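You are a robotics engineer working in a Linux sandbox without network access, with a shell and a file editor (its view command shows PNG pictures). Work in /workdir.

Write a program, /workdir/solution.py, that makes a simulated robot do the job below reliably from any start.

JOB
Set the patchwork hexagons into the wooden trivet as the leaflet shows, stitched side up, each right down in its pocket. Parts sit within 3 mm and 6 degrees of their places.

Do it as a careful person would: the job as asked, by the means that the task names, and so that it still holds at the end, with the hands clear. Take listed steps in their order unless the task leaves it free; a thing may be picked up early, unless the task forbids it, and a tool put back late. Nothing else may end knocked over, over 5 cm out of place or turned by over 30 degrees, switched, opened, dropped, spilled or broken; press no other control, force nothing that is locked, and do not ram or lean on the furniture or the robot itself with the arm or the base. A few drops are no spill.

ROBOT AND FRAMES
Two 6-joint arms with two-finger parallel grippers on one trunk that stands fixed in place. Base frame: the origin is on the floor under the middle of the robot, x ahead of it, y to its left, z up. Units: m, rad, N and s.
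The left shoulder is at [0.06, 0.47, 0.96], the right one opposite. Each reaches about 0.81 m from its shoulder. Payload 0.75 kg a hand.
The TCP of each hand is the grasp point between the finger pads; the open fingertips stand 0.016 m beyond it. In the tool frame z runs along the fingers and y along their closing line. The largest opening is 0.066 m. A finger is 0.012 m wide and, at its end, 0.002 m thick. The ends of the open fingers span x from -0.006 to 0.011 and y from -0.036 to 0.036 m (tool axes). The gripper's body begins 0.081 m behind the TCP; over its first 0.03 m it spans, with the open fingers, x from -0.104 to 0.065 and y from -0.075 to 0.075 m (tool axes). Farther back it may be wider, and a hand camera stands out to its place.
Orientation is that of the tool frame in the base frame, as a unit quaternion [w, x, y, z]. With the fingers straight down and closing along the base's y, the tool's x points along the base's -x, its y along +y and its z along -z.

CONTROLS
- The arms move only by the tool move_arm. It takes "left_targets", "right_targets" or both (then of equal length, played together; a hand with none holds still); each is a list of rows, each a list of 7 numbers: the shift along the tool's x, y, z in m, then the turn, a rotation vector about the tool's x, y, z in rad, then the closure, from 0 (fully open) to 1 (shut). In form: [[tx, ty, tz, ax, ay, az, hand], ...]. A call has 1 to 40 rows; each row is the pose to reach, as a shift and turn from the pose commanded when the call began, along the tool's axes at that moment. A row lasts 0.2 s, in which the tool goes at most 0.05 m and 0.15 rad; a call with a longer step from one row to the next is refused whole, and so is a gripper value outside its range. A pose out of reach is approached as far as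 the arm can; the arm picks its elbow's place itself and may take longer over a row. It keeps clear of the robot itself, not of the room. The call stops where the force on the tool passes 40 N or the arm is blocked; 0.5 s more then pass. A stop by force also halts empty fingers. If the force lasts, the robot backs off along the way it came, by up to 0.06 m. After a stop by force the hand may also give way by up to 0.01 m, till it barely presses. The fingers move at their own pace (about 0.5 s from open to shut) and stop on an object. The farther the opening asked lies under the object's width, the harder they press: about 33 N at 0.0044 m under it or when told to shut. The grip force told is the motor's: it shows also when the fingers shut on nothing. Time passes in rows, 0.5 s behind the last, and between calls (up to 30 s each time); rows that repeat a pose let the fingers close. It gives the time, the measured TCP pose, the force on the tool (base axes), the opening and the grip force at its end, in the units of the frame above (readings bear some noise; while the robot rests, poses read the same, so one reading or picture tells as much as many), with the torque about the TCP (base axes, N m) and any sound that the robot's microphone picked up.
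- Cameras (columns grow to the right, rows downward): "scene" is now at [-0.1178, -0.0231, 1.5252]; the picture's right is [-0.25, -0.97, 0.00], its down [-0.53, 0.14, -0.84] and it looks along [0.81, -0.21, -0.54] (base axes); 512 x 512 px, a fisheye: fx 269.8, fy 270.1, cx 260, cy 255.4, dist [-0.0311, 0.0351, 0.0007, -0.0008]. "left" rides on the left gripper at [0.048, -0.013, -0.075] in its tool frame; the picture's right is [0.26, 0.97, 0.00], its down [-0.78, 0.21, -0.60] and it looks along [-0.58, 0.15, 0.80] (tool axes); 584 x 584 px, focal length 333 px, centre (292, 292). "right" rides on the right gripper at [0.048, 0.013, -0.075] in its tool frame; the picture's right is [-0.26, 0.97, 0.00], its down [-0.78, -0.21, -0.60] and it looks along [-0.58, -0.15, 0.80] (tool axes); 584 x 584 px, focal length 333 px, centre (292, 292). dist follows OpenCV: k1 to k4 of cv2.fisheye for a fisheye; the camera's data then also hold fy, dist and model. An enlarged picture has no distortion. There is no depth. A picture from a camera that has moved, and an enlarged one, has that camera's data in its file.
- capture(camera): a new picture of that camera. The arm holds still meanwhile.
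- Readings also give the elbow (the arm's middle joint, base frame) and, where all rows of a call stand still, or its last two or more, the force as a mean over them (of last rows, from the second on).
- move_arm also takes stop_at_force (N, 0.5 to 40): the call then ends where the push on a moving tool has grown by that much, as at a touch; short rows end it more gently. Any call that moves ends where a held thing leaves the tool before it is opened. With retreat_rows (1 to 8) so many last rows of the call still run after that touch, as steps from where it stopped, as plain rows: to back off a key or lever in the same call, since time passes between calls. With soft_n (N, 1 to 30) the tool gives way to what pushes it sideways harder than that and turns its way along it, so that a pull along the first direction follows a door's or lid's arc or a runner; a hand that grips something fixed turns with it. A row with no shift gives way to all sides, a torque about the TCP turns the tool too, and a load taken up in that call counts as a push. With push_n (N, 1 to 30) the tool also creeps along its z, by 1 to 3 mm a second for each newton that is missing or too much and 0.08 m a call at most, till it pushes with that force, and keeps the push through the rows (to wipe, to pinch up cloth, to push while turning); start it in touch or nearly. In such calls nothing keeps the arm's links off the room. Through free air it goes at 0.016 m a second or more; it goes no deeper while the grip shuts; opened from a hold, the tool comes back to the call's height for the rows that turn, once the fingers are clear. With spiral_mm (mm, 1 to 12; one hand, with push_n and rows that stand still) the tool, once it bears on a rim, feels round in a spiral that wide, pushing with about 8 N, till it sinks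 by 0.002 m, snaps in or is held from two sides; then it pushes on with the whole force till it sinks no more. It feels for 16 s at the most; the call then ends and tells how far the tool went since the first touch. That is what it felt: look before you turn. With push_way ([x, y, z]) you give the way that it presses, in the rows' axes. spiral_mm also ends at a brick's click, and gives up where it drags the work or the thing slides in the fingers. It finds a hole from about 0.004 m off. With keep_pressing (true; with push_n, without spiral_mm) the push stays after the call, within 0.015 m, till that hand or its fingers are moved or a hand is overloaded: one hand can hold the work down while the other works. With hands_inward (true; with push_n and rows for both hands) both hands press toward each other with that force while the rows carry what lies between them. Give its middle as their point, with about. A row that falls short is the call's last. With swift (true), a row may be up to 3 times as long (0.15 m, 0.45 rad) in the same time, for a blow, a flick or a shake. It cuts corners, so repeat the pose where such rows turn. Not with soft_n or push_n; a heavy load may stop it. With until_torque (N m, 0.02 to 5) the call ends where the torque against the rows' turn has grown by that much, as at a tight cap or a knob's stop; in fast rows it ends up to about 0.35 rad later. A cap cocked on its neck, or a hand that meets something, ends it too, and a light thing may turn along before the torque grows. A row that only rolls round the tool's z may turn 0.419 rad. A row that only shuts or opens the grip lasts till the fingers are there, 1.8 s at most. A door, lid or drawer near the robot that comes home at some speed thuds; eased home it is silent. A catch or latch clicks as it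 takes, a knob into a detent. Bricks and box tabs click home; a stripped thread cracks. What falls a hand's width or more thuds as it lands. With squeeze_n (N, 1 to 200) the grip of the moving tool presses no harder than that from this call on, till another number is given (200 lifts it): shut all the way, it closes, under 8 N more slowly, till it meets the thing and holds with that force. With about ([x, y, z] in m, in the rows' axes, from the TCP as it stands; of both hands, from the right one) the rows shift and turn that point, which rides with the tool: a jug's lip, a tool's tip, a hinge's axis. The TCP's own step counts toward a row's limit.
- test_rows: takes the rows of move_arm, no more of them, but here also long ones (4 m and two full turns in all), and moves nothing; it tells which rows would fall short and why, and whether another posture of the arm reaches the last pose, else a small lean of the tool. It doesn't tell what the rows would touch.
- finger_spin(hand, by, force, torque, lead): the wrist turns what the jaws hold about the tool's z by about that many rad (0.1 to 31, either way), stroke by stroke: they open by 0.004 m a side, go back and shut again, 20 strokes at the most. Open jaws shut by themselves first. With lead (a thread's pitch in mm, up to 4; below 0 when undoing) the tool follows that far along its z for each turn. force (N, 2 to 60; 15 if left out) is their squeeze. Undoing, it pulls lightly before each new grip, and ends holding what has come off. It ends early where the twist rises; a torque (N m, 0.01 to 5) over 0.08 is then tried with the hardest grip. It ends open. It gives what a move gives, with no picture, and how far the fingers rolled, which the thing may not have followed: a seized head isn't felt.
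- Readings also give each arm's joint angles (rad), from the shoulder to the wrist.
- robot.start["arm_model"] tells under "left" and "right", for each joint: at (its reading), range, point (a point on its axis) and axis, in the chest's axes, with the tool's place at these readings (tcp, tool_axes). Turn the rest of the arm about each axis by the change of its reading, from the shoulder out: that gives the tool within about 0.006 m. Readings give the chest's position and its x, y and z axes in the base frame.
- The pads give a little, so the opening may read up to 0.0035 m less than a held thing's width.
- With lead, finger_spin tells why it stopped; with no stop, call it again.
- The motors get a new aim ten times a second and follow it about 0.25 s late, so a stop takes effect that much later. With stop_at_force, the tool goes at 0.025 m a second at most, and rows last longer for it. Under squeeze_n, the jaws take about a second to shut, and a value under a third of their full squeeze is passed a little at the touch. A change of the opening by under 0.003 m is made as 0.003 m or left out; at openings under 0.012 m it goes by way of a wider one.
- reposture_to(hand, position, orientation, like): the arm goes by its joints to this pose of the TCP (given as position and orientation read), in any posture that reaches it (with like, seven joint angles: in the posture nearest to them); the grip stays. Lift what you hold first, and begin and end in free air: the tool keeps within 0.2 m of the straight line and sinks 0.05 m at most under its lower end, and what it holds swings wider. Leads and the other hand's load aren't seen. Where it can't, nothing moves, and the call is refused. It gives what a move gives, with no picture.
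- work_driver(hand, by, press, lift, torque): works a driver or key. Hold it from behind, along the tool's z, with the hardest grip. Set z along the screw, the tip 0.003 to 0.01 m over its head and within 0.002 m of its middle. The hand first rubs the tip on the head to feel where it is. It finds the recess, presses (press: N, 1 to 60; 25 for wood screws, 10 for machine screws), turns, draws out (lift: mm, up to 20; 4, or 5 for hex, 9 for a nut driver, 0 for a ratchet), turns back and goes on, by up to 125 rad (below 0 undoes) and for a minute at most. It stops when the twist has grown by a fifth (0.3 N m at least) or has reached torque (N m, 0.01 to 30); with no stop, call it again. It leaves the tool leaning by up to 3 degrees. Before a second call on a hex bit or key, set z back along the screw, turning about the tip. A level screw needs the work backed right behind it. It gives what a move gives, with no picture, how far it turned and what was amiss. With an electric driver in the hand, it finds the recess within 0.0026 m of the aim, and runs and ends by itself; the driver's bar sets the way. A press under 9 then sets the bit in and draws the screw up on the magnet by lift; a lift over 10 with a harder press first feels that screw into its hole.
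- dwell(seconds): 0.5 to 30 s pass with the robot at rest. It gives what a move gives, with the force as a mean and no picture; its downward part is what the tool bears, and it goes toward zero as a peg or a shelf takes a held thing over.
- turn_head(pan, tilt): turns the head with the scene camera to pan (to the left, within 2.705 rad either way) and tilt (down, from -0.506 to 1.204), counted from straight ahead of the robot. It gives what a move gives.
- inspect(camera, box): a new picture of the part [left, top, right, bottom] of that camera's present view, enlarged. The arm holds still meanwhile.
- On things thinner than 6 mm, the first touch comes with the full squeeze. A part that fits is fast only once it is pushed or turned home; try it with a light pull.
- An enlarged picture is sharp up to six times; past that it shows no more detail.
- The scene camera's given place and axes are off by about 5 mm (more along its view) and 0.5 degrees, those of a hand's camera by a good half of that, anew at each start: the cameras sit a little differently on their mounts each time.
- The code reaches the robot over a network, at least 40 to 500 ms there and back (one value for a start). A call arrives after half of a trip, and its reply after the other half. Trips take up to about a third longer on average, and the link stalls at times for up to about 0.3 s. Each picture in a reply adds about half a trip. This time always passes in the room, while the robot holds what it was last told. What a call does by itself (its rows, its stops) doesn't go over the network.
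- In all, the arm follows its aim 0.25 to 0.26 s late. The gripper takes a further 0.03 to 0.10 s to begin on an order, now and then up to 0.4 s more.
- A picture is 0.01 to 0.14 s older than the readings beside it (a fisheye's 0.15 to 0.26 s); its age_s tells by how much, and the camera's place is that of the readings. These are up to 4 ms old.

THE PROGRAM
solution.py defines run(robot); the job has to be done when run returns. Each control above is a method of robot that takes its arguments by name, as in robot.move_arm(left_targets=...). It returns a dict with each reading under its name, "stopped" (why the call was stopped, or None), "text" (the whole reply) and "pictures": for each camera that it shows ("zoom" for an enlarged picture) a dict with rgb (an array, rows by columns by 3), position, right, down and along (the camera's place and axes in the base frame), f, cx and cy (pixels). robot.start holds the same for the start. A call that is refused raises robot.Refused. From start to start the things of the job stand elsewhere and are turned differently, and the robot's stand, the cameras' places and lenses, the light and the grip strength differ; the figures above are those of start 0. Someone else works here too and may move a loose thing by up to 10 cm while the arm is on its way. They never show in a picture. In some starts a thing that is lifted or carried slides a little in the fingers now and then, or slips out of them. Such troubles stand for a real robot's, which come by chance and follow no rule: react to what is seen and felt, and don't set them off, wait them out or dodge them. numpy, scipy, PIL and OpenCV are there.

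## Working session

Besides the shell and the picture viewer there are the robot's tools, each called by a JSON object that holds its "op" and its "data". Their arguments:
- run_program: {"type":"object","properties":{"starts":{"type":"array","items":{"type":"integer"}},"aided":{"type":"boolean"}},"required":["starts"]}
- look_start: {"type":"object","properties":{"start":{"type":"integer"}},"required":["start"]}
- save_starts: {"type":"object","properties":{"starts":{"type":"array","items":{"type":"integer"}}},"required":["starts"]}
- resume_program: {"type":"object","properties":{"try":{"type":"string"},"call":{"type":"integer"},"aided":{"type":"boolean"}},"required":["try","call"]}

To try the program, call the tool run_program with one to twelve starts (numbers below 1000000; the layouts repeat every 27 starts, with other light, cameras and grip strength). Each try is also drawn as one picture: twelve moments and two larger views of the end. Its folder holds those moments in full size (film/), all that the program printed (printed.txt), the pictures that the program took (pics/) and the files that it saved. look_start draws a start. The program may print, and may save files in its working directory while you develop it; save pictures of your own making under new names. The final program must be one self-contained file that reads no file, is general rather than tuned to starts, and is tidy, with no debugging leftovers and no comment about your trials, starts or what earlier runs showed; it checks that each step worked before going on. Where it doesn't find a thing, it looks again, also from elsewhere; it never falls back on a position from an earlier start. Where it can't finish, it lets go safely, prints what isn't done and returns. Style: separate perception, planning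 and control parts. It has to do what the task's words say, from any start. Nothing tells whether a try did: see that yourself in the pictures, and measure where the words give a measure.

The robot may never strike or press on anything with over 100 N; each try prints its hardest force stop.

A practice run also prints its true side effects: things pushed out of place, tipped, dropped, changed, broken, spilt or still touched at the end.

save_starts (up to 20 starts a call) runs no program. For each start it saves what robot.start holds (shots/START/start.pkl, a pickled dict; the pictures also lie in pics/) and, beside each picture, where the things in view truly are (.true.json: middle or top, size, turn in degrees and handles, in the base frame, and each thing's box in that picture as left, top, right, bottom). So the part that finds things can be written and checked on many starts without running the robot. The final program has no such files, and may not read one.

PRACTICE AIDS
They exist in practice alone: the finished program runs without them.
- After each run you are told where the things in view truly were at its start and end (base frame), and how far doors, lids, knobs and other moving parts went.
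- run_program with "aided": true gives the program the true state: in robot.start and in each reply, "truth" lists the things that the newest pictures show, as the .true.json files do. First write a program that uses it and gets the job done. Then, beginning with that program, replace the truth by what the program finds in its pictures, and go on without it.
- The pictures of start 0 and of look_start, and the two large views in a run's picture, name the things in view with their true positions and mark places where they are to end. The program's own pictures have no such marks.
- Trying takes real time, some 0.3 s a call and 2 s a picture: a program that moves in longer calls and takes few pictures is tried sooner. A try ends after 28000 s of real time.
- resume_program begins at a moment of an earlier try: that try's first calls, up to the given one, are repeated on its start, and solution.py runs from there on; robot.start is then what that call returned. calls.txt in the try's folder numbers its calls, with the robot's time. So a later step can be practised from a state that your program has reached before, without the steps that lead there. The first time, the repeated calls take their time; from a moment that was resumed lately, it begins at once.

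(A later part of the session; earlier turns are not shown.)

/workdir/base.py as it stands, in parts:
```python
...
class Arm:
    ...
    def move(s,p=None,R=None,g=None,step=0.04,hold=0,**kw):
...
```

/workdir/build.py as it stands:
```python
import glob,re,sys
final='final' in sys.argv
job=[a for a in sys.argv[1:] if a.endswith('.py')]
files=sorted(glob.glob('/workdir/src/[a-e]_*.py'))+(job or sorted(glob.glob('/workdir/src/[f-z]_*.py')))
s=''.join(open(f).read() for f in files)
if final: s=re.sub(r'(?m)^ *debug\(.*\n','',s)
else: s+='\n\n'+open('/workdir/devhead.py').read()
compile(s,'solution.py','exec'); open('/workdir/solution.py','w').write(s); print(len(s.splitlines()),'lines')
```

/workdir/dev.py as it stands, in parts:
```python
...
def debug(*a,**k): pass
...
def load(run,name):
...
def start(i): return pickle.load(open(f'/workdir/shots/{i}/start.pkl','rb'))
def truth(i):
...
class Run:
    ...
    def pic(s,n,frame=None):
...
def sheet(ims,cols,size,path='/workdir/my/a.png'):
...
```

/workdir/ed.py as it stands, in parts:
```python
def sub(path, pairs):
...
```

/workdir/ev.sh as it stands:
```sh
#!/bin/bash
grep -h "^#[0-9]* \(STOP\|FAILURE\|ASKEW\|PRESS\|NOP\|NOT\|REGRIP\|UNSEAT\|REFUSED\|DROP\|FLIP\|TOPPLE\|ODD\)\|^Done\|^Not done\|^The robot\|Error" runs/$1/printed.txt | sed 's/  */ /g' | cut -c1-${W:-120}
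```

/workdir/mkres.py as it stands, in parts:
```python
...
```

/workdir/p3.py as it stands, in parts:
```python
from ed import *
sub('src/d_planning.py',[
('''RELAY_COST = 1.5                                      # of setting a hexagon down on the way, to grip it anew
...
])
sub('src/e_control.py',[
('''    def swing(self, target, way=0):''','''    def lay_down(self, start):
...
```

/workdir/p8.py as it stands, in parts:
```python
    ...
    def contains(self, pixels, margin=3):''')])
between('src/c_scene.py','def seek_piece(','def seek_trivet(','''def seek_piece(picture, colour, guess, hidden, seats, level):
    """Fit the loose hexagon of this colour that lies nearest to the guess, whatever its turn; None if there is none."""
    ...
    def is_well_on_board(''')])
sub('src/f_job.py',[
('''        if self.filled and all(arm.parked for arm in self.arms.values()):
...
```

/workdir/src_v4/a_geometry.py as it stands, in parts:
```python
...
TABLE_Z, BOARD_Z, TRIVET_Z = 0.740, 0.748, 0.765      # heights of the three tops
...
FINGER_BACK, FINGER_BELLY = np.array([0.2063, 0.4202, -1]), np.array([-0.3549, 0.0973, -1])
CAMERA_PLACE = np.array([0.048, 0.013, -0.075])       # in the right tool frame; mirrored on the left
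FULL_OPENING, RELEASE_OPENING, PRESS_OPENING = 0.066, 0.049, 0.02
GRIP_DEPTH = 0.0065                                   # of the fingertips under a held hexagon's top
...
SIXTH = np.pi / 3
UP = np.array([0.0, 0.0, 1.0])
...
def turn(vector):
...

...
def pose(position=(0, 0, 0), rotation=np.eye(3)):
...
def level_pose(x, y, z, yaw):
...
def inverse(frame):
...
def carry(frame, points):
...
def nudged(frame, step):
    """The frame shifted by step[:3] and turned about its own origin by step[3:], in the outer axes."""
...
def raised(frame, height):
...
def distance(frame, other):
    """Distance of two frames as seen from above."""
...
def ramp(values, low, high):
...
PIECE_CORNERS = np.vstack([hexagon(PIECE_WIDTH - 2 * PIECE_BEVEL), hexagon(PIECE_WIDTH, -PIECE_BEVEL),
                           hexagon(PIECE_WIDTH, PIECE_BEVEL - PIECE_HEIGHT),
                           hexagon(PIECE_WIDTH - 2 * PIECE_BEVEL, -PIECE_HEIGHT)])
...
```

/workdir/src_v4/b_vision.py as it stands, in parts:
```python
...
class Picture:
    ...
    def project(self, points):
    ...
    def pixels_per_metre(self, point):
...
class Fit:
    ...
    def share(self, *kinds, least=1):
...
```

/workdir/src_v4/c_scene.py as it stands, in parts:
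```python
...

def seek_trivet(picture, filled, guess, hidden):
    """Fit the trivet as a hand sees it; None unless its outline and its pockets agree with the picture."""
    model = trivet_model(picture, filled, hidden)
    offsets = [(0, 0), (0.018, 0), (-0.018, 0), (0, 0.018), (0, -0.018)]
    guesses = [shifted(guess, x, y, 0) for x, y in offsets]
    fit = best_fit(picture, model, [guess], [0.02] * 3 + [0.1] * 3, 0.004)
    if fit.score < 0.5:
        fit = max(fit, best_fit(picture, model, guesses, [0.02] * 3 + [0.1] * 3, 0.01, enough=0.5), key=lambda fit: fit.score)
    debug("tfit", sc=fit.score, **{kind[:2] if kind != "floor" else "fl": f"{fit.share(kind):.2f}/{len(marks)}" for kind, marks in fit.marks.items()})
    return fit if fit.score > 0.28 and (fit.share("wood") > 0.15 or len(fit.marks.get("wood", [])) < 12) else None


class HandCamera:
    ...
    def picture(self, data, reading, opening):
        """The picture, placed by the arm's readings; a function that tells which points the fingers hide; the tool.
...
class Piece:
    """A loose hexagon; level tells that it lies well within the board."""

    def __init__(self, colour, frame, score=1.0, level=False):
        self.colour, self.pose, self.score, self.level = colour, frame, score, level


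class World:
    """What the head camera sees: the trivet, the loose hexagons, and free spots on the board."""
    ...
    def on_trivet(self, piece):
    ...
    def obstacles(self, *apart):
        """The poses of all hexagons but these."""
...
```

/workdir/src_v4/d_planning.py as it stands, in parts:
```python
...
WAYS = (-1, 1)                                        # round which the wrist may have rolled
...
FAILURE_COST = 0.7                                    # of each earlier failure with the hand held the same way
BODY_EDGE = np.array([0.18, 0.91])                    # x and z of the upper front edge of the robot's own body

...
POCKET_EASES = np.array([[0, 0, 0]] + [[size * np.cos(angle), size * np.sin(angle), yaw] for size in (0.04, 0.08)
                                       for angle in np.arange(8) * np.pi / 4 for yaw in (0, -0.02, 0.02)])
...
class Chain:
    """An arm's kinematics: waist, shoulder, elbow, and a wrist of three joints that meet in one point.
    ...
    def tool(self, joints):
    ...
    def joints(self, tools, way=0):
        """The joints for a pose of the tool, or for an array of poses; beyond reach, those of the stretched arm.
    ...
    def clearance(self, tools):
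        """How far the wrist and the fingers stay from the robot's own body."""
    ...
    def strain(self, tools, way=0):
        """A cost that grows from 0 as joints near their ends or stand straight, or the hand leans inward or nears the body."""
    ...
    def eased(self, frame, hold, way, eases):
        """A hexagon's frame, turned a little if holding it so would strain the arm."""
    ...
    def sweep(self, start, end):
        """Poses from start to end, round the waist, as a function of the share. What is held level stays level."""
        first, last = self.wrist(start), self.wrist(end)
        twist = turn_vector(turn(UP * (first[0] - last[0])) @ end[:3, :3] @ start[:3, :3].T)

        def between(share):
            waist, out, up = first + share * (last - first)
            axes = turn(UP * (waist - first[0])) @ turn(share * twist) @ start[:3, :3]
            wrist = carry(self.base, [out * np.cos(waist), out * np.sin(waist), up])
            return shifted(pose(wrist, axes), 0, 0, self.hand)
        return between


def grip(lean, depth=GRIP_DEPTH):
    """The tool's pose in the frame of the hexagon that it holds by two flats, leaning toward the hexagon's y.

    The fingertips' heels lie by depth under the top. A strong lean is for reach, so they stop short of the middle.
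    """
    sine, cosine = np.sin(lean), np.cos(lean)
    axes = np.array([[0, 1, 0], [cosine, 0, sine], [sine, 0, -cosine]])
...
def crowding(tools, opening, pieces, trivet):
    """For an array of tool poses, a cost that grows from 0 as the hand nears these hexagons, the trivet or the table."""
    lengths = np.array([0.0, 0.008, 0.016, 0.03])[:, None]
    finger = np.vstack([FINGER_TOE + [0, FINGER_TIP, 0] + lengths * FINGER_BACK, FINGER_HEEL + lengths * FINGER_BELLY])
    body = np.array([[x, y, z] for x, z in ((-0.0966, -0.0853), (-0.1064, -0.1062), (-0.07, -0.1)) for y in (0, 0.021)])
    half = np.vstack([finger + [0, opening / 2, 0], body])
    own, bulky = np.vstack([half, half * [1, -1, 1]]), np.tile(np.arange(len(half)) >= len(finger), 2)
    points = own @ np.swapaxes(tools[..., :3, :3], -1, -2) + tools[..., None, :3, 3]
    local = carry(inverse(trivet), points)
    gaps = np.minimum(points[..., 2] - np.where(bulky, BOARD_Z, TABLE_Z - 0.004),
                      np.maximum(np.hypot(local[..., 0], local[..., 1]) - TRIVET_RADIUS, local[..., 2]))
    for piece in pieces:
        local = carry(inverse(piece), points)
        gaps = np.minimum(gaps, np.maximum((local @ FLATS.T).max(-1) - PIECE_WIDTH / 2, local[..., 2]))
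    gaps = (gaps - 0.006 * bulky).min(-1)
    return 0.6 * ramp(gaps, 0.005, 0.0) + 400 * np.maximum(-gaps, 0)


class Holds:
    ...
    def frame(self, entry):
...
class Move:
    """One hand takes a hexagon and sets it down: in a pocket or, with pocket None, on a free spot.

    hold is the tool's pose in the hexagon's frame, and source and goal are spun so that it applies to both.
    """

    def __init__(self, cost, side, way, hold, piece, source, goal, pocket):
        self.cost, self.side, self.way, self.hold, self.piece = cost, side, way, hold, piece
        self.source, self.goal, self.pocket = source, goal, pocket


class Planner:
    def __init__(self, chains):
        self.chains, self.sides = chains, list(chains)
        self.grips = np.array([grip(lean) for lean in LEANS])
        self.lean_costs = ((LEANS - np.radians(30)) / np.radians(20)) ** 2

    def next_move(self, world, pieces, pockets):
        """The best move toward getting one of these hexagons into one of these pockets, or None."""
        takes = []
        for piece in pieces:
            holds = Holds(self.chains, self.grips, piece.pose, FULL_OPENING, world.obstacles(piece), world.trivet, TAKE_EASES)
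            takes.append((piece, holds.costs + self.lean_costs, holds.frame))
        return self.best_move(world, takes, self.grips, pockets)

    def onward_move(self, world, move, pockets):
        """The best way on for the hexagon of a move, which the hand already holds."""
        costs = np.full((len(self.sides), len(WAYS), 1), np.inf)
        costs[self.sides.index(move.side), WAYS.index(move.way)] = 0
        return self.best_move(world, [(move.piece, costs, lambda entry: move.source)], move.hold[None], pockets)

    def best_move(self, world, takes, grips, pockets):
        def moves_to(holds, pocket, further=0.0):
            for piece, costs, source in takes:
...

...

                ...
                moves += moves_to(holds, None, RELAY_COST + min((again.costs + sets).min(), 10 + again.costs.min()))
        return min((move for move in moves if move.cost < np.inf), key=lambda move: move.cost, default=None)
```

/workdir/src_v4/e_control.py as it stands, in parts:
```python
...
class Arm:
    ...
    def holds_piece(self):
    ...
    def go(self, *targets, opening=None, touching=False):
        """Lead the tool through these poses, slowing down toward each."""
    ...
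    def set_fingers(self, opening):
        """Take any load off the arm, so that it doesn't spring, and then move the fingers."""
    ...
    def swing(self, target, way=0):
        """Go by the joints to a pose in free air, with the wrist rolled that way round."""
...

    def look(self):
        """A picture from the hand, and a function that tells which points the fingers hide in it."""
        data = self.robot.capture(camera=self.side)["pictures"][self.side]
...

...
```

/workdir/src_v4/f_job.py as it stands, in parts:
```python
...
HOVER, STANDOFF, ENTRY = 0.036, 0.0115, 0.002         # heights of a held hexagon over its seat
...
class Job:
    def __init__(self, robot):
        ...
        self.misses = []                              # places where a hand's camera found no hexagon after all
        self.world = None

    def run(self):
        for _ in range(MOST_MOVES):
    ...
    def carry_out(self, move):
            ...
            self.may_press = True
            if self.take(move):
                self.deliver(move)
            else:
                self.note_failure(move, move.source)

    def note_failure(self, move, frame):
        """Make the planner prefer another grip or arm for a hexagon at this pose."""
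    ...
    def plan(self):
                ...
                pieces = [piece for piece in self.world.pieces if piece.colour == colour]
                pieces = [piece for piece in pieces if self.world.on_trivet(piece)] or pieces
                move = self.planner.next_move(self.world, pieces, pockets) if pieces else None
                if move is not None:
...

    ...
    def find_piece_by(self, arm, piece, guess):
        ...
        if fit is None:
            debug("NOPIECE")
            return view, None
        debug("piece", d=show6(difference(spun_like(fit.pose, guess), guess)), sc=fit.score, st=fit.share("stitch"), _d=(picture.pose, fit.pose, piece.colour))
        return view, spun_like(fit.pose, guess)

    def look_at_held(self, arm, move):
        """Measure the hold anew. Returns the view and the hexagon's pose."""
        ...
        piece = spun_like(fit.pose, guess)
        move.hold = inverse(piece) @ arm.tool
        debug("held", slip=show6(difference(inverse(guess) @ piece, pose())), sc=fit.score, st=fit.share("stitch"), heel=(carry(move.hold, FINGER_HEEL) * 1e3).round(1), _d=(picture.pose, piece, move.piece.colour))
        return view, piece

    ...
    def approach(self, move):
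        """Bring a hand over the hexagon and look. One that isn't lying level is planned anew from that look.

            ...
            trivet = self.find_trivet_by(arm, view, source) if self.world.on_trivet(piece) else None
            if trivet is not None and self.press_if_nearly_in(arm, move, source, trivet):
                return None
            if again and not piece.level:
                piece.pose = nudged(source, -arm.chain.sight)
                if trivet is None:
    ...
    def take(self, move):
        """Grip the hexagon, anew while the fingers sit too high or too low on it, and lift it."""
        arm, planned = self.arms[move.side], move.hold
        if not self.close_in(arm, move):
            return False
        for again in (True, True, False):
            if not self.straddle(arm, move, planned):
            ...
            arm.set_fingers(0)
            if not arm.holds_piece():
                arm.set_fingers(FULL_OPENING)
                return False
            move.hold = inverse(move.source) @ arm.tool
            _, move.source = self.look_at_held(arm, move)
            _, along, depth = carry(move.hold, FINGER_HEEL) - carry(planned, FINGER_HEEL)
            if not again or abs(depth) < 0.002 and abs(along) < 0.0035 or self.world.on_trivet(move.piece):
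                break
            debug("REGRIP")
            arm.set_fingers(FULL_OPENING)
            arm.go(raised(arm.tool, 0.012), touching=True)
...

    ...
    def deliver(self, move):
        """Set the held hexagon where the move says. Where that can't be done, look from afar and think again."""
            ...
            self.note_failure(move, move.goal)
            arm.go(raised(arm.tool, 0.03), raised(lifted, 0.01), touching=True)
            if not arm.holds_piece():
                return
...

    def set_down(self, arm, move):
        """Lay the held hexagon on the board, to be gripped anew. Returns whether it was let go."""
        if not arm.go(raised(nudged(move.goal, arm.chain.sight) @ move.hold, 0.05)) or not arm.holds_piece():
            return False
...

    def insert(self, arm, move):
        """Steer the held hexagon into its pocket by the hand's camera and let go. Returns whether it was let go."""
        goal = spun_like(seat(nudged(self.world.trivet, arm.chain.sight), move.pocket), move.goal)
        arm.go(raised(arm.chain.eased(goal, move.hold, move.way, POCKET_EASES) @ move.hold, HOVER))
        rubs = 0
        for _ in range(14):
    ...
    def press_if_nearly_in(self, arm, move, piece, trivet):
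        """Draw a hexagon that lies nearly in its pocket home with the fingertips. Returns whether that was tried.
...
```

```bash
cd /workdir && cat ed.py && python - <<'E'
from ed import *
sub('src/a_geometry.py',[
("CAMERA_PLACE = np.array([0.048, 0.013, -0.075])       # in the right tool frame; mirrored on the left\n",
 "CAMERA_PLACE = np.array([0.048, 0.013, -0.075])       # in the right tool frame; mirrored on the left\n"
 "HAND_CORNERS = np.array([[x, y, z] for y in (0, 0.021)   # of one half of the gripper's body and camera\n"
 "                         for x, z in ((-0.0966, -0.0853), (-0.1064, -0.1062), (-0.07, -0.1), (0.066, -0.072), (0.066, -0.11))])\n"),
])
sub('src/c_scene.py',[
('''    """A loose hexagon; level tells that it lies well within the board."""
''','''    """A loose hexagon; level tells that it lies well within the board, upturned that it shows no stitches."""
'''),
('''        self.colour, self.pose, self.score, self.level = colour, frame, score, level
''','''        self.colour, self.pose, self.score, self.level, self.upturned = colour, frame, score, level, False
'''),
])
sub('src/d_planning.py',[
("BODY_EDGE = np","TIPPED = pose(rotation=turn([-2.05, 0, 0]))           # a hexagon that is let go like this falls on its other face\nBODY_EDGE = np"),
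('''    body = np.array([[x, y, z] for x, z in ((-0.0966, -0.0853), (-0.1064, -0.1062), (-0.07, -0.1)) for y in (0, 0.021)])
    half = np.vstack([finger + [0, opening / 2, 0], body])
''','''    half = np.vstack([finger + [0, opening / 2, 0], HAND_CORNERS])
'''),
('''        return between


def grip''','''        return between

    def winds_up(self, start, end, way):
        """Whether the sweep from start to end would turn a joint of the wrist the wrong way round."""
        tools = np.array(list(map(self.sweep(start, end), np.linspace(0, 1, 60))))
        return abs(np.unwrap(self.joints(tools), axis=0)[-1] - self.joints(end, way)).max() > np.pi


def grip'''),
('''            takes.append((piece, holds.costs + self.lean_costs, holds.frame))
''','''            if piece.upturned:
                return self.turnover_move(world, piece, holds)
            takes.append((piece, holds.costs + self.lean_costs, holds.frame))
'''),
('''    def onward_move(''','''    def turnover_move(self, world, piece, holds):
        """The best move that tips a hexagon past its edge low over a free spot, with the hand leaning the other way."""
        places = np.reshape([level_pose(*spot[:2], BOARD_Z, yaw) for spot in world.spots for yaw in np.arange(18) * SIXTH / 3], (-1, 4, 4))
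        moves = []
        for number, hold in enumerate(self.grips if len(places) else []):
            height = 0.01 - carry(TIPPED @ hold, HAND_CORNERS)[:, 2].min()
            goals = places @ pose([0, -0.015, height]) @ TIPPED
            extra = crowding(goals @ hold, FULL_OPENING, world.obstacles(piece), world.trivet) + 60 * height
            for arm, (side, chain) in enumerate(self.chains.items()):
                costs = chain.strain(goals @ hold) + extra
                entry = arm, holds.costs[arm, :, number].argmin(), number
                moves.append(Move(holds.costs[entry] + costs.min(), side, WAYS[entry[1]], hold, piece,
                                  holds.frame(entry), goals[costs.argmin()], None))
        return cheapest(moves)

    def onward_move('''),
('''        return min((move for move in moves if move.cost < np.inf), key=lambda move: move.cost, default=None)
''','''        return cheapest(moves)
'''),
('''class Planner:
''','''def cheapest(moves):
    return min((move for move in moves if move.cost < np.inf), key=lambda move: move.cost, default=None)


class Planner:
'''),
])
sub('src/e_control.py',[
('''    def look(self):
        """A picture from the hand''','''    def hop(self, target, way=0):
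        """Go up, swing over by the joints, and come down to a pose."""
        self.go(raised(self.tool, 0.09), touching=True)
        self.swing(raised(target, 0.09), way)
        return self.go(raised(target, 0.03), target)

    def bring(self, target, way):
        """Carry the tool over to a pose in free air: directly, unless that would wind the wrist up."""
        return self.hop(target, way) if self.chain.winds_up(self.tool, target, way) else self.go(target)

    def look(self):
        """A picture from the hand'''),
])
sub('src/f_job.py',[
('''            if self.take(move):
                self.deliver(move)
            else:
                self.note_failure(move, move.source)
''','''            if not self.take(move):
                self.note_failure(move, move.source)
            elif move.piece.upturned:
                self.turn_over(move)
            else:
                self.deliver(move)
'''),
('''            arm.go(raised(arm.tool, 0.03), raised(lifted, 0.01), touching=True)
''','''            arm.go(raised(arm.tool, 0.03), touching=True)
            arm.bring(raised(lifted, 0.01), move.way)
'''),
("if not arm.go(raised(nudged(move.goal, arm.chain.sight) @ move.hold, 0.05)) or not arm.holds_piece():",
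 "if not arm.bring(raised(nudged(move.goal, arm.chain.sight) @ move.hold, 0.05), move.way) or not arm.holds_piece():"),
("        arm.go(raised(arm.chain.eased(goal, move.hold, move.way, POCKET_EASES) @ move.hold, HOVER))\n",
 "        arm.bring(raised(arm.chain.eased(goal, move.hold, move.way, POCKET_EASES) @ move.hold, HOVER), move.way)\n"),
('''    def insert(self, arm, move):''','''    def turn_over(self, move):
        """Let the held hexagon topple on to its other face. The next close look at it tells whether that has worked."""
        arm = self.arms[move.side]
        debug("FLIP", at=move.goal[:3, 3], q=arm.chain.joints(move.goal @ move.hold))
        arm.hop(pose(arm.chain.sight[:3]) @ move.goal @ move.hold)
        arm.set_fingers(FULL_OPENING)
        arm.go(raised(arm.tool, 0.09), touching=True)

    def insert(self, arm, move):'''),
])
E
cat t4.py
```

```text
def sub(path, pairs):
    s=open(path).read()
    for a,b in pairs:
        assert s.count(a)==1,(path,a,s.count(a))
        s=s.replace(a,b)
    open(path,'w').write(s)
def between(path,a,b,new):
    s=open(path).read(); i=s.index(a); j=s.index(b,i); open(path,'w').write(s[:i]+new+s[j:])
from dev import *
for i in map(int,sys.argv[1:]) if len(sys.argv)>1 else range(27):
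    s=start(i); ch={sd:Chain(s,sd) for sd in('left','right')}
    for sd in ch:
        T=tool_of(s,sd); q=ch[sd].joints(T); assert np.abs(q*ch[sd].signs-np.array(s[sd+'_joint angles'])[Chain.MOVING]).max()<0.01
    th=truth(i); tv=[t for t in th if t['name']=='trivet base'][0]
    W=World.__new__(World); W.trivet=level_pose(tv['centre'][0]-0.013,tv['centre'][1],TRIVET_Z,np.radians((tv['yaw']+180)%180-90)); W.filled=[]; W.seats={}
    W.pieces=[Piece(t['name'].split()[0],level_pose(*t['centre'][:2],t['centre'][2]+0.0085,np.radians(t['yaw']+30))) for t in th if 'hexagon' in t['name']]
    P=Planner(ch); out=[]; t0=time.time()
    for col,pk in LEAFLET:
        while True:
            pks=[p for p in pk if p not in W.filled]
            if not pks or len(out)>19: break
            sp=[carry(W.trivet,[x,y,0]) for x in np.arange(-.138,.14,.014) for y in np.arange(-.252,.26,.014) if np.hypot(x,y)>0.16]
            W.spots=[p for p in sp if all(np.linalg.norm(p-q.pose[:3,3])>0.062 for q in W.pieces)]
            m=P.next_move(W,[p for p in W.pieces if p.colour==col],pks)
            if m is None: out.append(col+' NONE'); W.filled.append(pks[0]); continue
            out.append(f"{col[0]}{m.side[0].upper()}{np.degrees(np.arccos(-m.hold[2,2])):.0f}:{m.cost:.1f}"+('*' if m.pocket is None else ''))
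            if m.pocket is None: m.piece.pose=m.goal
            else: W.pieces.remove(m.piece); W.filled.append(m.pocket); W.seats[m.pocket]=seat(W.trivet,m.pocket)
    print(i,W.trivet[:2,3].round(2),' '.join(o for o in out if 'NONE' in o or float(o.split(':')[1][:3])>0.6),round(time.time()-t0,1))
```

```bash
cd /workdir && export OMP_NUM_THREADS=1 && cat > t10.py <<'E'
from dev import *
for i in map(int,sys.argv[1:]) if len(sys.argv)>1 else range(0,27,3):
    s=start(i); ch={sd:Chain(s,sd) for sd in('left','right')}
    th=truth(i); tv=[t for t in th if t['name']=='trivet base'][0]
    W=World.__new__(World); W.trivet=level_pose(tv['centre'][0]-0.013,tv['centre'][1],TRIVET_Z,np.radians((tv['yaw']+180)%180-90)); W.filled=[]; W.seats={}
    W.pieces=[Piece(t['name'].split()[0],level_pose(*t['centre'][:2],t['centre'][2]+0.0085,np.radians(t['yaw']+30))) for t in th if 'hexagon' in t['name']]
    P=Planner(ch); out=[]; t0=time.time()
    sp=[carry(W.trivet,[x,y,0]) for x in np.arange(-.138,.14,.014) for y in np.arange(-.252,.26,.014) if np.hypot(x,y)>0.16]
    W.spots=[p for p in sp if all(np.linalg.norm(p-q.pose[:3,3])>0.062 for q in W.pieces)]
    for p in W.pieces[::3]:
        p.upturned=True
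        m=P.next_move(W,[p],[(0.5,0)])
        if m is None: out.append('NONE'); continue
        out.append(f"{m.side[0].upper()}{np.degrees(np.arccos(-m.hold[2,2])):.0f}:{m.cost:.1f} drop{(carry(m.goal,PIECE_CORNERS)[:,2].min()-BOARD_Z)*1e3:.0f} q{ch[m.side].joints(m.goal@m.hold)[3:].round(1)}")
    print(i,len(W.spots),' '.join(out),round(time.time()-t0,1))
E
python t10.py
```

```text
0 33 L42:2.8 drop22 q[ 1.1  1.7 -2.3] R44:3.2 drop18 q[-1.1  1.6  2.5] L44:2.6 drop18 q[ 1.1  1.7 -2.3] R44:2.6 drop18 q[-1.1  1.6  2.5] L44:3.3 drop18 q[ 1.1  1.7 -2.3] 1.7
3 57 L44:3.2 drop18 q[-1.7  1.   2.3] R40:3.2 drop27 q[ 1.6  1.3 -2.7] L44:2.9 drop18 q[-1.7  1.   2.3] R44:2.6 drop18 q[ 1.6  1.2 -2.7] L33:5.1 drop41 q[-1.9  1.1  2.4] 2.9
6 35 L44:2.8 drop18 q[ 0.9  1.9 -2.5] R40:3.2 drop27 q[ 1.4  1.4 -2.4] L44:2.7 drop18 q[ 0.9  1.9 -2.5] L44:2.6 drop18 q[ 0.9  1.9 -2.5] L42:3.9 drop22 q[ 0.9  1.9 -2.5] 1.8
9 79 L44:2.7 drop18 q[-1.4  1.3  2.6] R40:3.2 drop27 q[ 2.1  1.  -2.7] L44:2.6 drop18 q[-1.4  1.3  2.6] R44:2.6 drop18 q[ 2.1  1.  -2.6] L40:4.3 drop27 q[-1.4  1.4  2.7] 3.0
12 49 L44:2.8 drop18 q[ 0.8  1.9 -2.5] R42:2.9 drop22 q[ 1.5  1.3 -2.6] L44:2.7 drop18 q[ 0.8  1.9 -2.5] L44:2.6 drop18 q[ 0.8  1.9 -2.5] L40:4.1 drop27 q[ 0.9  1.9 -2.5] 2.1
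15 54 L44:2.6 drop18 q[ 1.1  1.7 -2.3] R44:2.6 drop18 q[-1.1  1.7  2.3] L44:2.6 drop18 q[ 1.1  1.7 -2.3] R44:2.7 drop18 q[-1.1  1.7  2.3] L44:3.2 drop18 q[ 1.1  1.7 -2.3] 1.7
18 56 L44:3.1 drop18 q[-1.4  1.3  2.8] R40:3.2 drop27 q[ 1.7  1.2 -2.5] L44:2.9 drop18 q[-1.4  1.3  2.8] R40:3.2 drop27 q[ 1.4  1.4 -2.4] L28:5.8 drop50 q[-1.2  1.7  2.7] 1.6
21 35 L44:2.6 drop18 q[ 0.9  1.7 -2.6] R42:3.1 drop22 q[ 1.8  0.9 -2.2] L44:2.6 drop18 q[ 0.9  1.7 -2.6] R44:2.9 drop18 q[ 1.   1.8 -2.4] L42:3.8 drop22 q[ 0.9  1.8 -2.6] 1.0
24 29 L44:2.6 drop18 q[ 1.1  1.7 -2.3] R40:3.2 drop27 q[-1.2  1.6  2.5] L44:2.6 drop18 q[ 1.1  1.7 -2.3] R44:2.6 drop18 q[-1.1  1.6  2.5] L44:3.3 drop18 q[ 1.1  1.7 -2.3] 0.9
```

```bash
cd /workdir && python - <<'E'
from ed import *
sub('src/c_scene.py',[
('''def seek_trivet(''','''def is_upturned(fit, colour):
    """Whether a hexagon, seen from close by, shows a clear outline but no stitches."""
    return fit.share("stitch") < 0.12 and fit.share(colour) > 0.4


def seek_trivet('''),
])
sub('src/d_planning.py',[
('''    """One hand takes a hexagon and sets it down: in a pocket or, with pocket None, on a free spot.
''','''    """One hand takes a hexagon and sets it down: in a pocket or, with pocket None, on a free spot, maybe turned over.
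'''),
('''        self.source, self.goal, self.pocket = source, goal, pocket
''','''        self.source, self.goal, self.pocket, self.turns_over = source, goal, pocket, goal[2, 2] < 0
'''),
])
sub('src/f_job.py',[
("            elif move.piece.upturned:\n","            elif move.turns_over:\n"),
('''            debug("NOPIECE")
            return view, None
''','''            debug("NOPIECE")
            return view, None
        piece.upturned = is_upturned(fit, piece.colour)
'''),
('''        move.hold = inverse(piece) @ arm.tool
''','''        move.hold, move.piece.upturned = inverse(piece) @ arm.tool, is_upturned(fit, move.piece.colour)
'''),
("One that isn't lying level is planned anew from that look.","One that isn't lying level and stitches up is planned anew from that look."),
("            if again and not piece.level:\n","            if again and (not piece.level or piece.upturned != move.turns_over):\n"),
('''            if not arm.holds_piece():
                arm.set_fingers(FULL_OPENING)
                return False
            move.hold = inverse(move.source) @ arm.tool
            _, move.source = self.look_at_held(arm, move)
''','''            move.hold = inverse(move.source) @ arm.tool
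            if arm.holds_piece():
                _, move.source = self.look_at_held(arm, move)
            if not arm.holds_piece() or move.piece.upturned != move.turns_over:
                arm.set_fingers(FULL_OPENING)
                return False
'''),
("            if trivet is not None and self.press_if_nearly_in(","            if trivet is not None and not piece.upturned and self.press_if_nearly_in("),
('st=fit.share("stitch"), _d=(picture.pose, fit.pose','st=fit.share("stitch"), ol=fit.share(piece.colour), _d=(picture.pose, fit.pose'),
('st=fit.share("stitch"), heel','st=fit.share("stitch"), ol=fit.share(move.piece.colour), heel'),
])
E
cat > x_flip.py <<'E'
MOST_MOVES=14
_up=is_upturned; _to=Job.turn_over; _FL=[]
def is_upturned(fit,colour):
    return _up(fit,colour) if colour in _FL else True
def _turn(self,move):
    _FL.append(move.piece.colour); _to(self,move)
Job.turn_over=_turn
E
python mom.py 013_start47 2 | head -20; python mom.py 013_start36 2 | head -20
```

```text
4 0
24 1
46 [(0.5, 0), (-0.5, 0)]
69 3
90 4
111 5
132 6
153 7
174 8
195 9
216 10
237 11
264 12
285 13
308 14
4 0
32 1
54 [(0.5, 0), (-0.5, 0)]
75 3
116 4
139 5
162 6
183 7
210 8
231 9
252 10
274 11
295 12
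316 13
341 14
```

```bash
cd /workdir && python mkres.py "[(0.5,0),(-0.5,0),(0,-1),(0,1)]" x_flip.py
```

```text
1503 lines
```

{"op": "resume_program", "data": {"try": "013_start47", "call": 90}}

```text
start 47: the program ran to its end; ended at 625 s after 288 calls; force stops 0; side effects: none; picture: runs/024_start47/film.png
truly, at the start (base frame, m): trivet base middle [0.52, 0.0, 0.756], turned -90.0 degrees; yellow hexagon middle [0.554, 0.187, 0.756], turned 118.0 degrees; yellow hexagon middle [0.637, 0.187, 0.756], turned 105.0 degrees; red hexagon middle [0.512, -0.272, 0.756], turned 123.0 degrees; red hexagon middle [0.646, -0.182, 0.756], turned 16.0 degrees; pink hexagon middle [0.613, -0.298, 0.756], turned -126.0 degrees; pink hexagon middle [0.468, 0.207, 0.756], turned -177.0 degrees; blue hexagon middle [0.595, 0.272, 0.756], turned 107.0 degrees; blue hexagon middle [0.387, -0.187, 0.756], turned 145.0 degrees; blue hexagon middle [0.394, 0.171, 0.756], turned -74.0 degrees; blue hexagon middle [0.47, -0.187, 0.756], turned 100.0 degrees; green hexagon middle [0.498, 0.316, 0.756], turned 148.0 degrees; green hexagon middle [0.415, -0.265, 0.756], turned 169.0 degrees; green hexagon middle [0.414, 0.287, 0.756], turned -155.0 degrees; green hexagon middle [0.554, -0.187, 0.756], turned 98.0 degrees; trivet parts board middle [0.512, 0.0, 0.744], turned -90.0 degrees
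truly, at the end (base frame, m): trivet base middle [0.523, 0.003, 0.756], turned -90.0 degrees; yellow hexagon middle [0.535, 0.003, 0.766], turned 89.0 degrees; yellow hexagon middle [0.485, 0.003, 0.766], turned 90.0 degrees; red hexagon middle [0.51, 0.046, 0.766], turned 150.0 degrees; red hexagon middle [0.51, -0.04, 0.766], turned 30.0 degrees; pink hexagon middle [0.435, 0.003, 0.766], turned -150.0 degrees; pink hexagon middle [0.585, 0.003, 0.766], turned 149.0 degrees; blue hexagon middle [0.56, 0.046, 0.766], turned 29.0 degrees; blue hexagon middle [0.46, 0.046, 0.766], turned 149.0 degrees; blue hexagon middle [0.559, -0.041, 0.766], turned -150.0 degrees; blue hexagon middle [0.459, -0.041, 0.766], turned 90.0 degrees; green hexagon middle [0.535, 0.089, 0.766], turned 150.0 degrees; green hexagon middle [0.415, -0.265, 0.756], turned 169.0 degrees; green hexagon middle [0.414, 0.287, 0.756], turned -155.0 degrees; green hexagon middle [0.375, -0.196, 0.756], turned 172.0 degrees
```

```bash
cd /workdir && ./ev.sh 024_start47; grep -a "^#[0-9]* \(piece\|held\|PLAN\|FLIP\|SEATED\)" runs/024_start47/printed.txt | sed 's/  */ /g; s/d=\[[^]]*\]//; s/slip=\[[^]]*\]//; s/miss=.*//; s/heel.*//' | cut -c1-130 | head -90
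```

```text
#9 FLIP at=[ 0.492 -0.223 0.789] q=[ 0.152 0.761 1.977 1.918 1.111 -2.741]
#9 REFUSED
#15 FAILURE side=right at=[ 0.49 -0.236 0.767]
#20 FLIP at=[ 0.576 -0.223 0.797] q=[ 0.118 0.916 1.603 1.816 1.118 -2.509]
#25 REGRIP
#43 FAILURE side=left at=[0.587 0.265 0.758]
#48 FLIP at=[0.347 0.106 0.789] q=[-0.517 1.105 1.125 -1.01 1.782 2.37 ]
#63 FLIP at=[ 0.349 -0.102 0.789] q=[ 0.517 1.148 1.065 1.032 1.821 -2.374]
#97 FLIP at=[ 0.368 -0.206 0.789] q=[ 1.092 1.057 1.24 -0.84 1.878 2.53 ]
#97 REFUSED
Not done. Hexagons not set: green, green, green
#5 PLAN side=right lean=28.0 pocket=(-1.5, 0) cost=0.0119 at=[ 0.596 -0.286 0.765] col=pink
#6 piece  sc=0.6144 st=0.1651 ol=0.807
#6 PLAN side=right lean=44.0 pocket=None cost=2.5925 at=[ 0.612 -0.302 0.765] col=pink
#7 piece  sc=0.631 st=0.0805 ol=0.8437
#8 piece  sc=0.5941 st=0.415 ol=0.6251
#9 held  sc=0.5676 st=0.5078 ol=0.5478 
#9 FLIP at=[ 0.492 -0.223 0.789] q=[ 0.152 0.761 1.977 1.918 1.111 -2.741]
#11 PLAN side=right lean=28.0 pocket=(-1.5, 0) cost=0.01 at=[ 0.476 -0.227 0.765] col=pink
#12 piece  sc=0.4161 st=0.0 ol=0.5944
#12 PLAN side=right lean=44.0 pocket=None cost=2.9227 at=[ 0.494 -0.244 0.765] col=pink
#13 piece  sc=0.4459 st=0.0 ol=0.6603
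#14 piece  sc=0.4584 st=0.0 ol=0.6232
#15 held  sc=0.2783 st=0.0 ol=0.371 
#17 PLAN side=right lean=28.0 pocket=(-1.5, 0) cost=0.01 at=[ 0.476 -0.227 0.765] col=pink
#18 piece  sc=0.4035 st=0.0 ol=0.5764
#19 piece  sc=0.383 st=0.0 ol=0.4748
#20 held  sc=0.4364 st=0.0 ol=0.5691 
#20 FLIP at=[ 0.576 -0.223 0.797] q=[ 0.118 0.916 1.603 1.816 1.118 -2.509]
#22 PLAN side=right lean=28.0 pocket=(-1.5, 0) cost=0.01 at=[ 0.557 -0.227 0.765] col=pink
#23 piece  sc=0.6067 st=0.2156 ol=0.7743
#24 piece  sc=0.7662 st=0.6054 ol=0.8466
#25 held  sc=0.7889 st=0.6816 ol=0.8426 
#26 held  sc=0.7582 st=0.6743 ol=0.8002 
#27 held  sc=0.6545 st=0.6731 ol=0.6453 
#28 held  sc=0.7135 st=0.7103 ol=0.7152 
#29 held  sc=0.7186 st=0.691 ol=0.7324 
#30 SEATED pocket=(-1.5, 0) 
#32 PLAN side=left lean=28.0 pocket=(1.5, 0) cost=0.078 at=[0.457 0.216 0.765] col=pink
#33 piece  sc=0.5983 st=0.3296 ol=0.7134
#34 piece  sc=0.7686 st=0.7224 ol=0.7916
#35 held  sc=0.7154 st=0.779 ol=0.6836 
#36 held  sc=0.6589 st=0.788 ol=0.5944 
#37 held  sc=0.6964 st=0.7695 ol=0.6598 
#38 held  sc=0.7247 st=0.8099 ol=0.682 
#39 SEATED pocket=(1.5, 0) 
#41 PLAN side=left lean=33.0 pocket=(1, 1) cost=0.2951 at=[0.584 0.28 0.765] col=blue
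#42 piece  sc=0.9173 st=0.9798 ol=0.8905
#43 piece  sc=0.9274 st=0.9644 ol=0.9116
#45 PLAN side=left lean=33.0 pocket=(1, 1) cost=0.2951 at=[0.584 0.28 0.765] col=blue
#46 piece  sc=0.9347 st=0.9758 ol=0.9172
#47 piece  sc=0.9081 st=0.9507 ol=0.8898
#48 held  sc=0.8811 st=0.9482 ol=0.8523 
#48 FLIP at=[0.347 0.106 0.789] q=[-0.517 1.105 1.125 -1.01 1.782 2.37 ]
#50 PLAN side=right lean=33.0 pocket=(-1, -1) cost=0.2983 at=[ 0.456 -0.176 0.765] col=blue
#51 piece  sc=0.8598 st=0.9865 ol=0.8055
#52 piece  sc=0.8375 st=0.9833 ol=0.7646
#53 held  sc=0.8192 st=0.966 ol=0.7458 
#54 held  sc=0.8836 st=0.9676 ol=0.8416 
#55 held  sc=0.8384 st=0.9494 ol=0.7828 
#56 held  sc=0.8178 st=0.9699 ol=0.7418 
#57 SEATED pocket=(-1, -1) 
#59 PLAN side=left lean=33.0 pocket=(1, 1) cost=0.3319 at=[0.369 0.113 0.765] col=blue
#60 piece  sc=0.4703 st=0.0072 ol=0.6688
#60 PLAN side=right lean=44.0 pocket=None cost=3.008 at=[0.359 0.111 0.765] col=blue
#61 piece  sc=0.4273 st=0.0 ol=0.6105
#62 piece  sc=0.4289 st=0.0012 ol=0.6122
#63 held  sc=0.4217 st=0.0022 ol=0.6015 
#63 FLIP at=[ 0.349 -0.102 0.789] q=[ 0.517 1.148 1.065 1.032 1.821 -2.374]
#65 PLAN side=left lean=33.0 pocket=(1, 1) cost=0.2951 at=[ 0.362 -0.111 0.765] col=blue
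#66 piece  sc=0.9043 st=0.9777 ol=0.8729
#67 piece  sc=0.9051 st=0.9645 ol=0.8753
#68 held  sc=0.8411 st=0.9707 ol=0.7763 
#69 held  sc=0.8789 st=0.9664 ol=0.8352 
#70 held  sc=0.856 st=0.9673 ol=0.8003 
#71 held  sc=0.8371 st=0.9842 ol=0.7635 
#72 SEATED pocket=(1, 1) 
#74 PLAN side=right lean=28.0 pocket=(-1, 1) cost=0.3914 at=[ 0.374 -0.176 0.765] col=blue
#75 piece  sc=0.9127 st=0.9939 ol=0.8721
#76 piece  sc=0.9301 st=0.9963 ol=0.8969
#77 held  sc=0.8254 st=0.9872 ol=0.7445 
#78 held  sc=0.8059 st=0.9793 ol=0.7193 
#79 held  sc=0.7877 st=0.9686 ol=0.6973 
#80 held  sc=0.776 st=0.9863 ol=0.6709 
#81 SEATED pocket=(-1, 1) 
#83 PLAN side=left lean=37.0 pocket=(1, -1) cost=0.7881 at=[0.383 0.18 0.765] col=blue
#84 piece  sc=0.9525 st=0.9858 ol=0.9382
#85 piece  sc=0.9596 st=0.9627 ol=0.9583
#86 held  sc=0.91 st=0.9574 ol=0.8896 
#87 held  sc=0.8541 st=0.9679 ol=0.8053 
#88 held  sc=0.8584 st=0.9669 ol=0.8119 
#89 held  sc=0.829 st=0.9579 ol=0.7737 
#90 held  sc=0.8267 st=0.9639 ol=0.768 
#91 SEATED pocket=(1, -1) 
#93 PLAN side=right lean=28.0 pocket=(0.5, -2) cost=0.01 at=[ 0.539 -0.176 0.765] col=green
#94 piece  sc=0.7075 st=0.7936 ol=0.6645
#94 PLAN side=right lean=44.0 pocket=None cost=2.6364 at=[ 0.537 -0.177 0.765] col=green
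#95 piece  sc=0.6755 st=0.7688 ol=0.6355
#96 piece  sc=0.7009 st=0.7824 ol=0.666
#97 held  sc=0.6763 st=0.8033 ol=0.6219 
#97 FLIP at=[ 0.368 -0.206 0.789] q=[ 1.092 1.057 1.24 -0.84 1.878 2.53 ]
```

```bash
cd /workdir && export OMP_NUM_THREADS=1 && python - <<'E'
from dev import *
for f in sorted(glob.glob('runs/013_*/debug.pkl')):
    D=pickle.load(open(f,'rb'))
    print(f[5:16],'piece',[round(float(i['st']),2) for n,t,i in D if t=='piece' and i['_d'][2]=='pink'],'held',[round(float(i['st']),2) for n,t,i in D if t=='held' and i['_d'][2]=='pink'])
R=Run('024_start47'); ims=[]
for k in (6,7,9,12,14,15,23,25):
    d=[d for n,t,d in R.D if n==k and t in('piece','held')][-1]; pic=R.pic(k,d['_d'][0]); c=pic.project(d['_d'][1][:3,3]); h=int(pic.pixels_per_metre(d['_d'][1][:3,3])*0.04)
    im=cv2.getRectSubPix(pic.raw[:,:,::-1].astype(np.uint8),(2*h,2*h),tuple(map(float,c))); im=cv2.resize(im,(350,350),interpolation=cv2.INTER_CUBIC)
    cv2.putText(im,f"#{k} st={d['st']:.2f}",(5,25),0,0.8,(0,0,255),2); ims.append(im)
sheet(ims,4,350)
E
```

```text
013_start28 piece [0.28, 0.46, 0.58, 0.69] held [0.44, 0.7, 0.77, 0.75, 0.78, 0.74, 0.84, 0.78, 0.56]
013_start30 piece [0.61, 0.75, 0.55, 0.75] held [0.91, 0.87, 0.92, 0.9, 0.9, 0.32, 0.81, 0.94, 0.92, 0.9]
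013_start32 piece [0.57, 0.7, 0.35, 0.68] held [0.73, 0.91, 0.72, 0.89, 0.74, 0.73, 0.76, 0.76]
013_start33 piece [0.73, 0.8, 0.92, 0.83, 0.75, 0.88, 0.52, 0.74] held [0.84, 0.88, 0.9, 0.91, 0.92, 0.9, 0.9, 0.83, 0.81, 0.86]
013_start36 piece [0.76, 0.83, 0.38, 0.65] held [0.85, 0.89, 0.86, 0.88, 0.86, 0.75, 0.76, 0.79, 0.79, 0.79]
013_start38 piece [0.3, 0.42, 0.46, 0.23, 0.32] held [0.89, 0.9, 0.85, 0.93, 0.96, 0.96, 0.94, 0.58, 0.87, 0.83, 0.84]
013_start40 piece [0.68, 0.85, 0.63, 0.72] held [0.9, 0.92, 0.88, 0.88, 0.82, 0.89, 0.97, 0.96, 0.96]
013_start41 piece [0.51, 0.61, 0.18, 0.36] held [0.71, 0.72, 0.74, 0.68, 0.42, 0.2, 0.61, 0.59, 0.61]
013_start43 piece [0.69, 0.81, 0.39, 0.44] held [0.89, 0.88, 0.82, 0.83, 0.82, 0.65, 0.73, 0.79, 0.8]
013_start45 piece [0.65, 0.81, 0.55, 0.68] held [0.83, 0.81, 0.8, 0.8, 0.75, 0.78, 0.84, 0.92, 0.91, 0.91]
013_start47 piece [0.18, 0.5, 0.5, 0.76] held [0.61, 0.78, 0.75, 0.74, 0.82, 0.43, 0.8, 0.8]
013_start49 piece [0.58, 0.83, 0.57, 0.78] held [0.8, 0.83, 0.84, 0.82, 0.89, 0.84, 0.87, 0.88]
```

View /workdir/my/a.png

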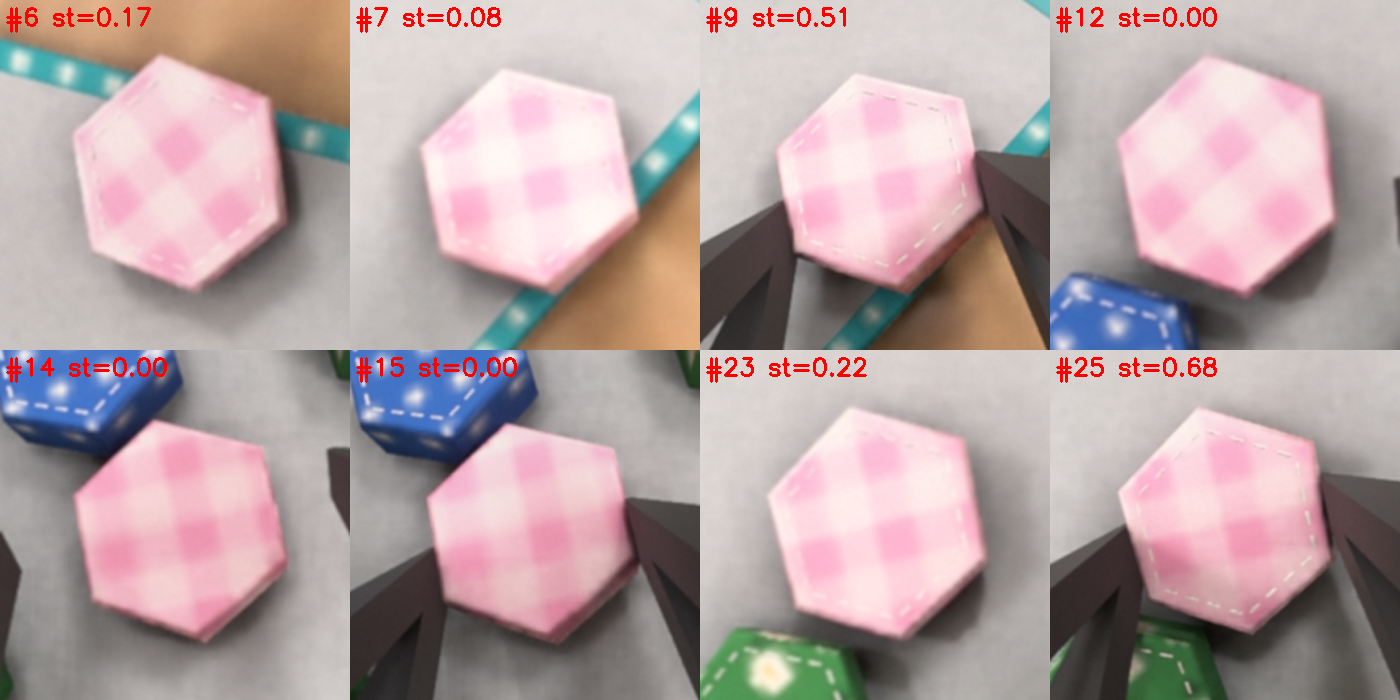

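```bash
cd /workdir && export OMP_NUM_THREADS=1 && python - <<'E'
from ed import *
sub('src/c_scene.py',[
('''    """Whether a hexagon, seen from close by, shows a clear outline but no stitches."""
    return fit.share("stitch") < 0.12 and fit.share(colour) > 0.4
''','''    """Whether a hexagon between the fingers shows its outline but no stitches."""
    return fit.share("stitch") < 0.04 and fit.share(colour) > 0.25
'''),
])
sub('src/d_planning.py',[
('''        places = np.reshape([level_pose(*spot[:2], BOARD_Z, yaw) for spot in world.spots for yaw in np.arange(18) * SIXTH / 3], (-1, 4, 4))
        moves = []
        for number, hold in enumerate(self.grips if len(places) else []):
            height = 0.01 - carry(TIPPED @ hold, HAND_CORNERS)[:, 2].min()
            goals = places @ pose([0, -0.015, height]) @ TIPPED
            extra = crowding(goals @ hold, FULL_OPENING, world.obstacles(piece), world.trivet) + 60 * height
''','''        if not len(world.spots):
            return None
        others, yaws, moves = world.obstacles(piece), np.arange(18) * SIXTH / 3, []
        places = np.array([level_pose(*spot[:2], BOARD_Z, yaw) for spot in world.spots for yaw in yaws])
        room = [min([distance(place, world.trivet) - 0.1] + [distance(place, other) for other in others]) for place in places]
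        for number, hold in enumerate(self.grips):
            height = 0.01 - carry(TIPPED @ hold, HAND_CORNERS)[:, 2].min()
            goals = places @ pose([0, -0.005, height]) @ TIPPED
            extra = crowding(goals @ hold, FULL_OPENING, others, world.trivet) + 60 * height + ramp(np.array(room), 0.085, 0.06)
'''),
])
sub('src/f_job.py',[
('''        piece.upturned = is_upturned(fit, piece.colour)
''',''),
("One that isn't lying level and stitches up is planned anew from that look.","One that isn't lying level is planned anew from that look."),
("            if again and (not piece.level or piece.upturned != move.turns_over):\n","            if again and not piece.level:\n"),
("            if trivet is not None and not piece.upturned and self.press_if_nearly_in(","            if trivet is not None and not piece.upturned and self.press_if_nearly_in("),
('''        self.world = None

    def run''','''        self.upturned = []                            # the place of a hexagon that was found to lie stitches down
        self.world = None

    def run'''),
('''                pieces = [piece for piece in pieces if self.world.on_trivet(piece)] or pieces
''','''                for piece in pieces:
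                    piece.upturned = any(distance(piece.pose, place) < 0.025 for place in self.upturned)
                pieces = [piece for piece in pieces if self.world.on_trivet(piece)] or pieces
'''),
('''            if not arm.holds_piece() or move.piece.upturned != move.turns_over:
                arm.set_fingers(FULL_OPENING)
                return False
''','''            if not arm.holds_piece() or move.piece.upturned != move.turns_over:
                self.upturned = [move.piece.pose] if move.piece.upturned else []
                arm.set_fingers(FULL_OPENING)
                return False
'''),
('''        """Grip the hexagon, anew while the fingers sit too high or too low on it, and lift it."""
''','''        """Grip the hexagon, anew while the fingers sit too high or too low on it, and lift it.

        One that shows another face than the move was planned for is left lying.
        """
'''),
('''        """Let the held hexagon topple on to its other face. The next close look at it tells whether that has worked."""
        arm = self.arms[move.side]
''','''        """Let the held hexagon topple on to its other face. The next grip shows whether that has worked."""
        arm, self.upturned = self.arms[move.side], []
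'''),
])
E
cat > t11.py <<'E'
from dev import *
for i in range(0,27,2):
    s=start(i); ch={sd:Chain(s,sd) for sd in('left','right')}
    th=truth(i); tv=[t for t in th if t['name']=='trivet base'][0]
    W=World.__new__(World); W.trivet=level_pose(tv['centre'][0]-0.013,tv['centre'][1],TRIVET_Z,np.radians((tv['yaw']+180)%180-90)); W.filled=[]; W.seats={}
    W.pieces=[Piece(t['name'].split()[0],level_pose(*t['centre'][:2],t['centre'][2]+0.0085,np.radians(t['yaw']+30))) for t in th if 'hexagon' in t['name']]
    P=Planner(ch); out=[]; t0=time.time()
    sp=[carry(W.trivet,[x,y,0]) for x in np.arange(-.138,.14,.014) for y in np.arange(-.252,.26,.014) if np.hypot(x,y)>0.16]
    W.spots=[p for p in sp if all(np.linalg.norm(p-q.pose[:3,3])>0.062 for q in W.pieces)]
    for p in W.pieces[::3]:
        p.upturned=True
        m=P.next_move(W,[p],[(0.5,0)]); c=ch[m.side]
        outward=np.sign(c.base[1,3]); park=pose(c.base[:3,3]+[0.22,0.12*outward,0.04],turn(UP*0.5*outward)@np.diag([-1,1,-1]))
        pts=np.vstack([HAND_CORNERS,HAND_CORNERS*[1,-1,1],[[0,0,0.045]]])
        def low(a,b):
            T=[c.tool(q) for q in np.linspace(a,b,50)]
            return round((min(carry(t,pts)[:,2].min() for t in T)-0.775)*1e3), round(min(c.clearance(np.array(T)))*1e3)
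        up=c.joints(raised(m.goal@m.hold,0.09))
        out.append(f"{low(c.joints(raised(m.source@m.hold,0.046+0.09),m.way),up)}{low(up,c.joints(park))}")
    print(i,' '.join(out),round(time.time()-t0,1))
E
python t11.py
```

```text
0 (-10, 57)(73, 42) (73, 307)(73, 42) (-12, 59)(73, 42) (73, 59)(73, 42) (14, 59)(73, 42) 1.2
2 (67, 144)(73, 42) (70, 130)(73, 42) (71, 144)(73, 42) (72, 130)(73, 42) (73, 163)(73, 42) 1.9
4 (27, 69)(73, 42) (10, 142)(73, 42) (-2, 69)(73, 42) (-8, 101)(73, 42) (73, 134)(73, 42) 2.3
6 (0, 73)(73, 42) (-6, 204)(73, 42) (7, 73)(73, 42) (43, 73)(73, 42) (73, 72)(73, 42) 1.3
8 (-13, 58)(73, 42) (73, 54)(73, 42) (-15, 58)(73, 42) (73, 58)(73, 42) (17, 58)(73, 42) 1.7
10 (1, 69)(73, 42) (59, 173)(73, 42) (8, 69)(73, 42) (72, 173)(73, 42) (73, 64)(73, 42) 1.2
12 (73, 173)(73, 42) (48, 173)(73, 42) (73, 173)(73, 42) (24, 124)(73, 42) (12, 130)(73, 42) 1.6
14 (-2, 69)(73, 42) (69, 187)(73, 42) (5, 69)(73, 42) (-9, 106)(73, 42) (73, 69)(73, 42) 0.9
16 (4, 35)(73, 35) (72, 267)(73, 42) (18, 35)(73, 35) (4, 62)(73, 42) (73, 108)(73, 42) 1.4
18 (73, 194)(73, 42) (-5, 88)(73, 42) (73, 281)(73, 42) (-8, 82)(73, 42) (73, 86)(73, 42) 1.9
20 (73, 268)(73, 42) (73, 287)(73, 42) (73, 288)(73, 42) (73, 138)(73, 42) (29, 69)(73, 42) 0.7
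22 (73, 132)(73, 42) (-1, 82)(73, 42) (73, 132)(73, 42) (11, 63)(73, 42) (73, 118)(73, 42) 2.1
24 (-13, 59)(73, 42) (37, 304)(73, 42) (-8, 59)(73, 42) (-3, 182)(73, 42) (22, 59)(73, 42) 1.1
26 (73, 73)(73, 42) (65, 140)(73, 42) (73, 73)(73, 42) (-2, 110)(73, 42) (73, 73)(73, 42) 1.4
```

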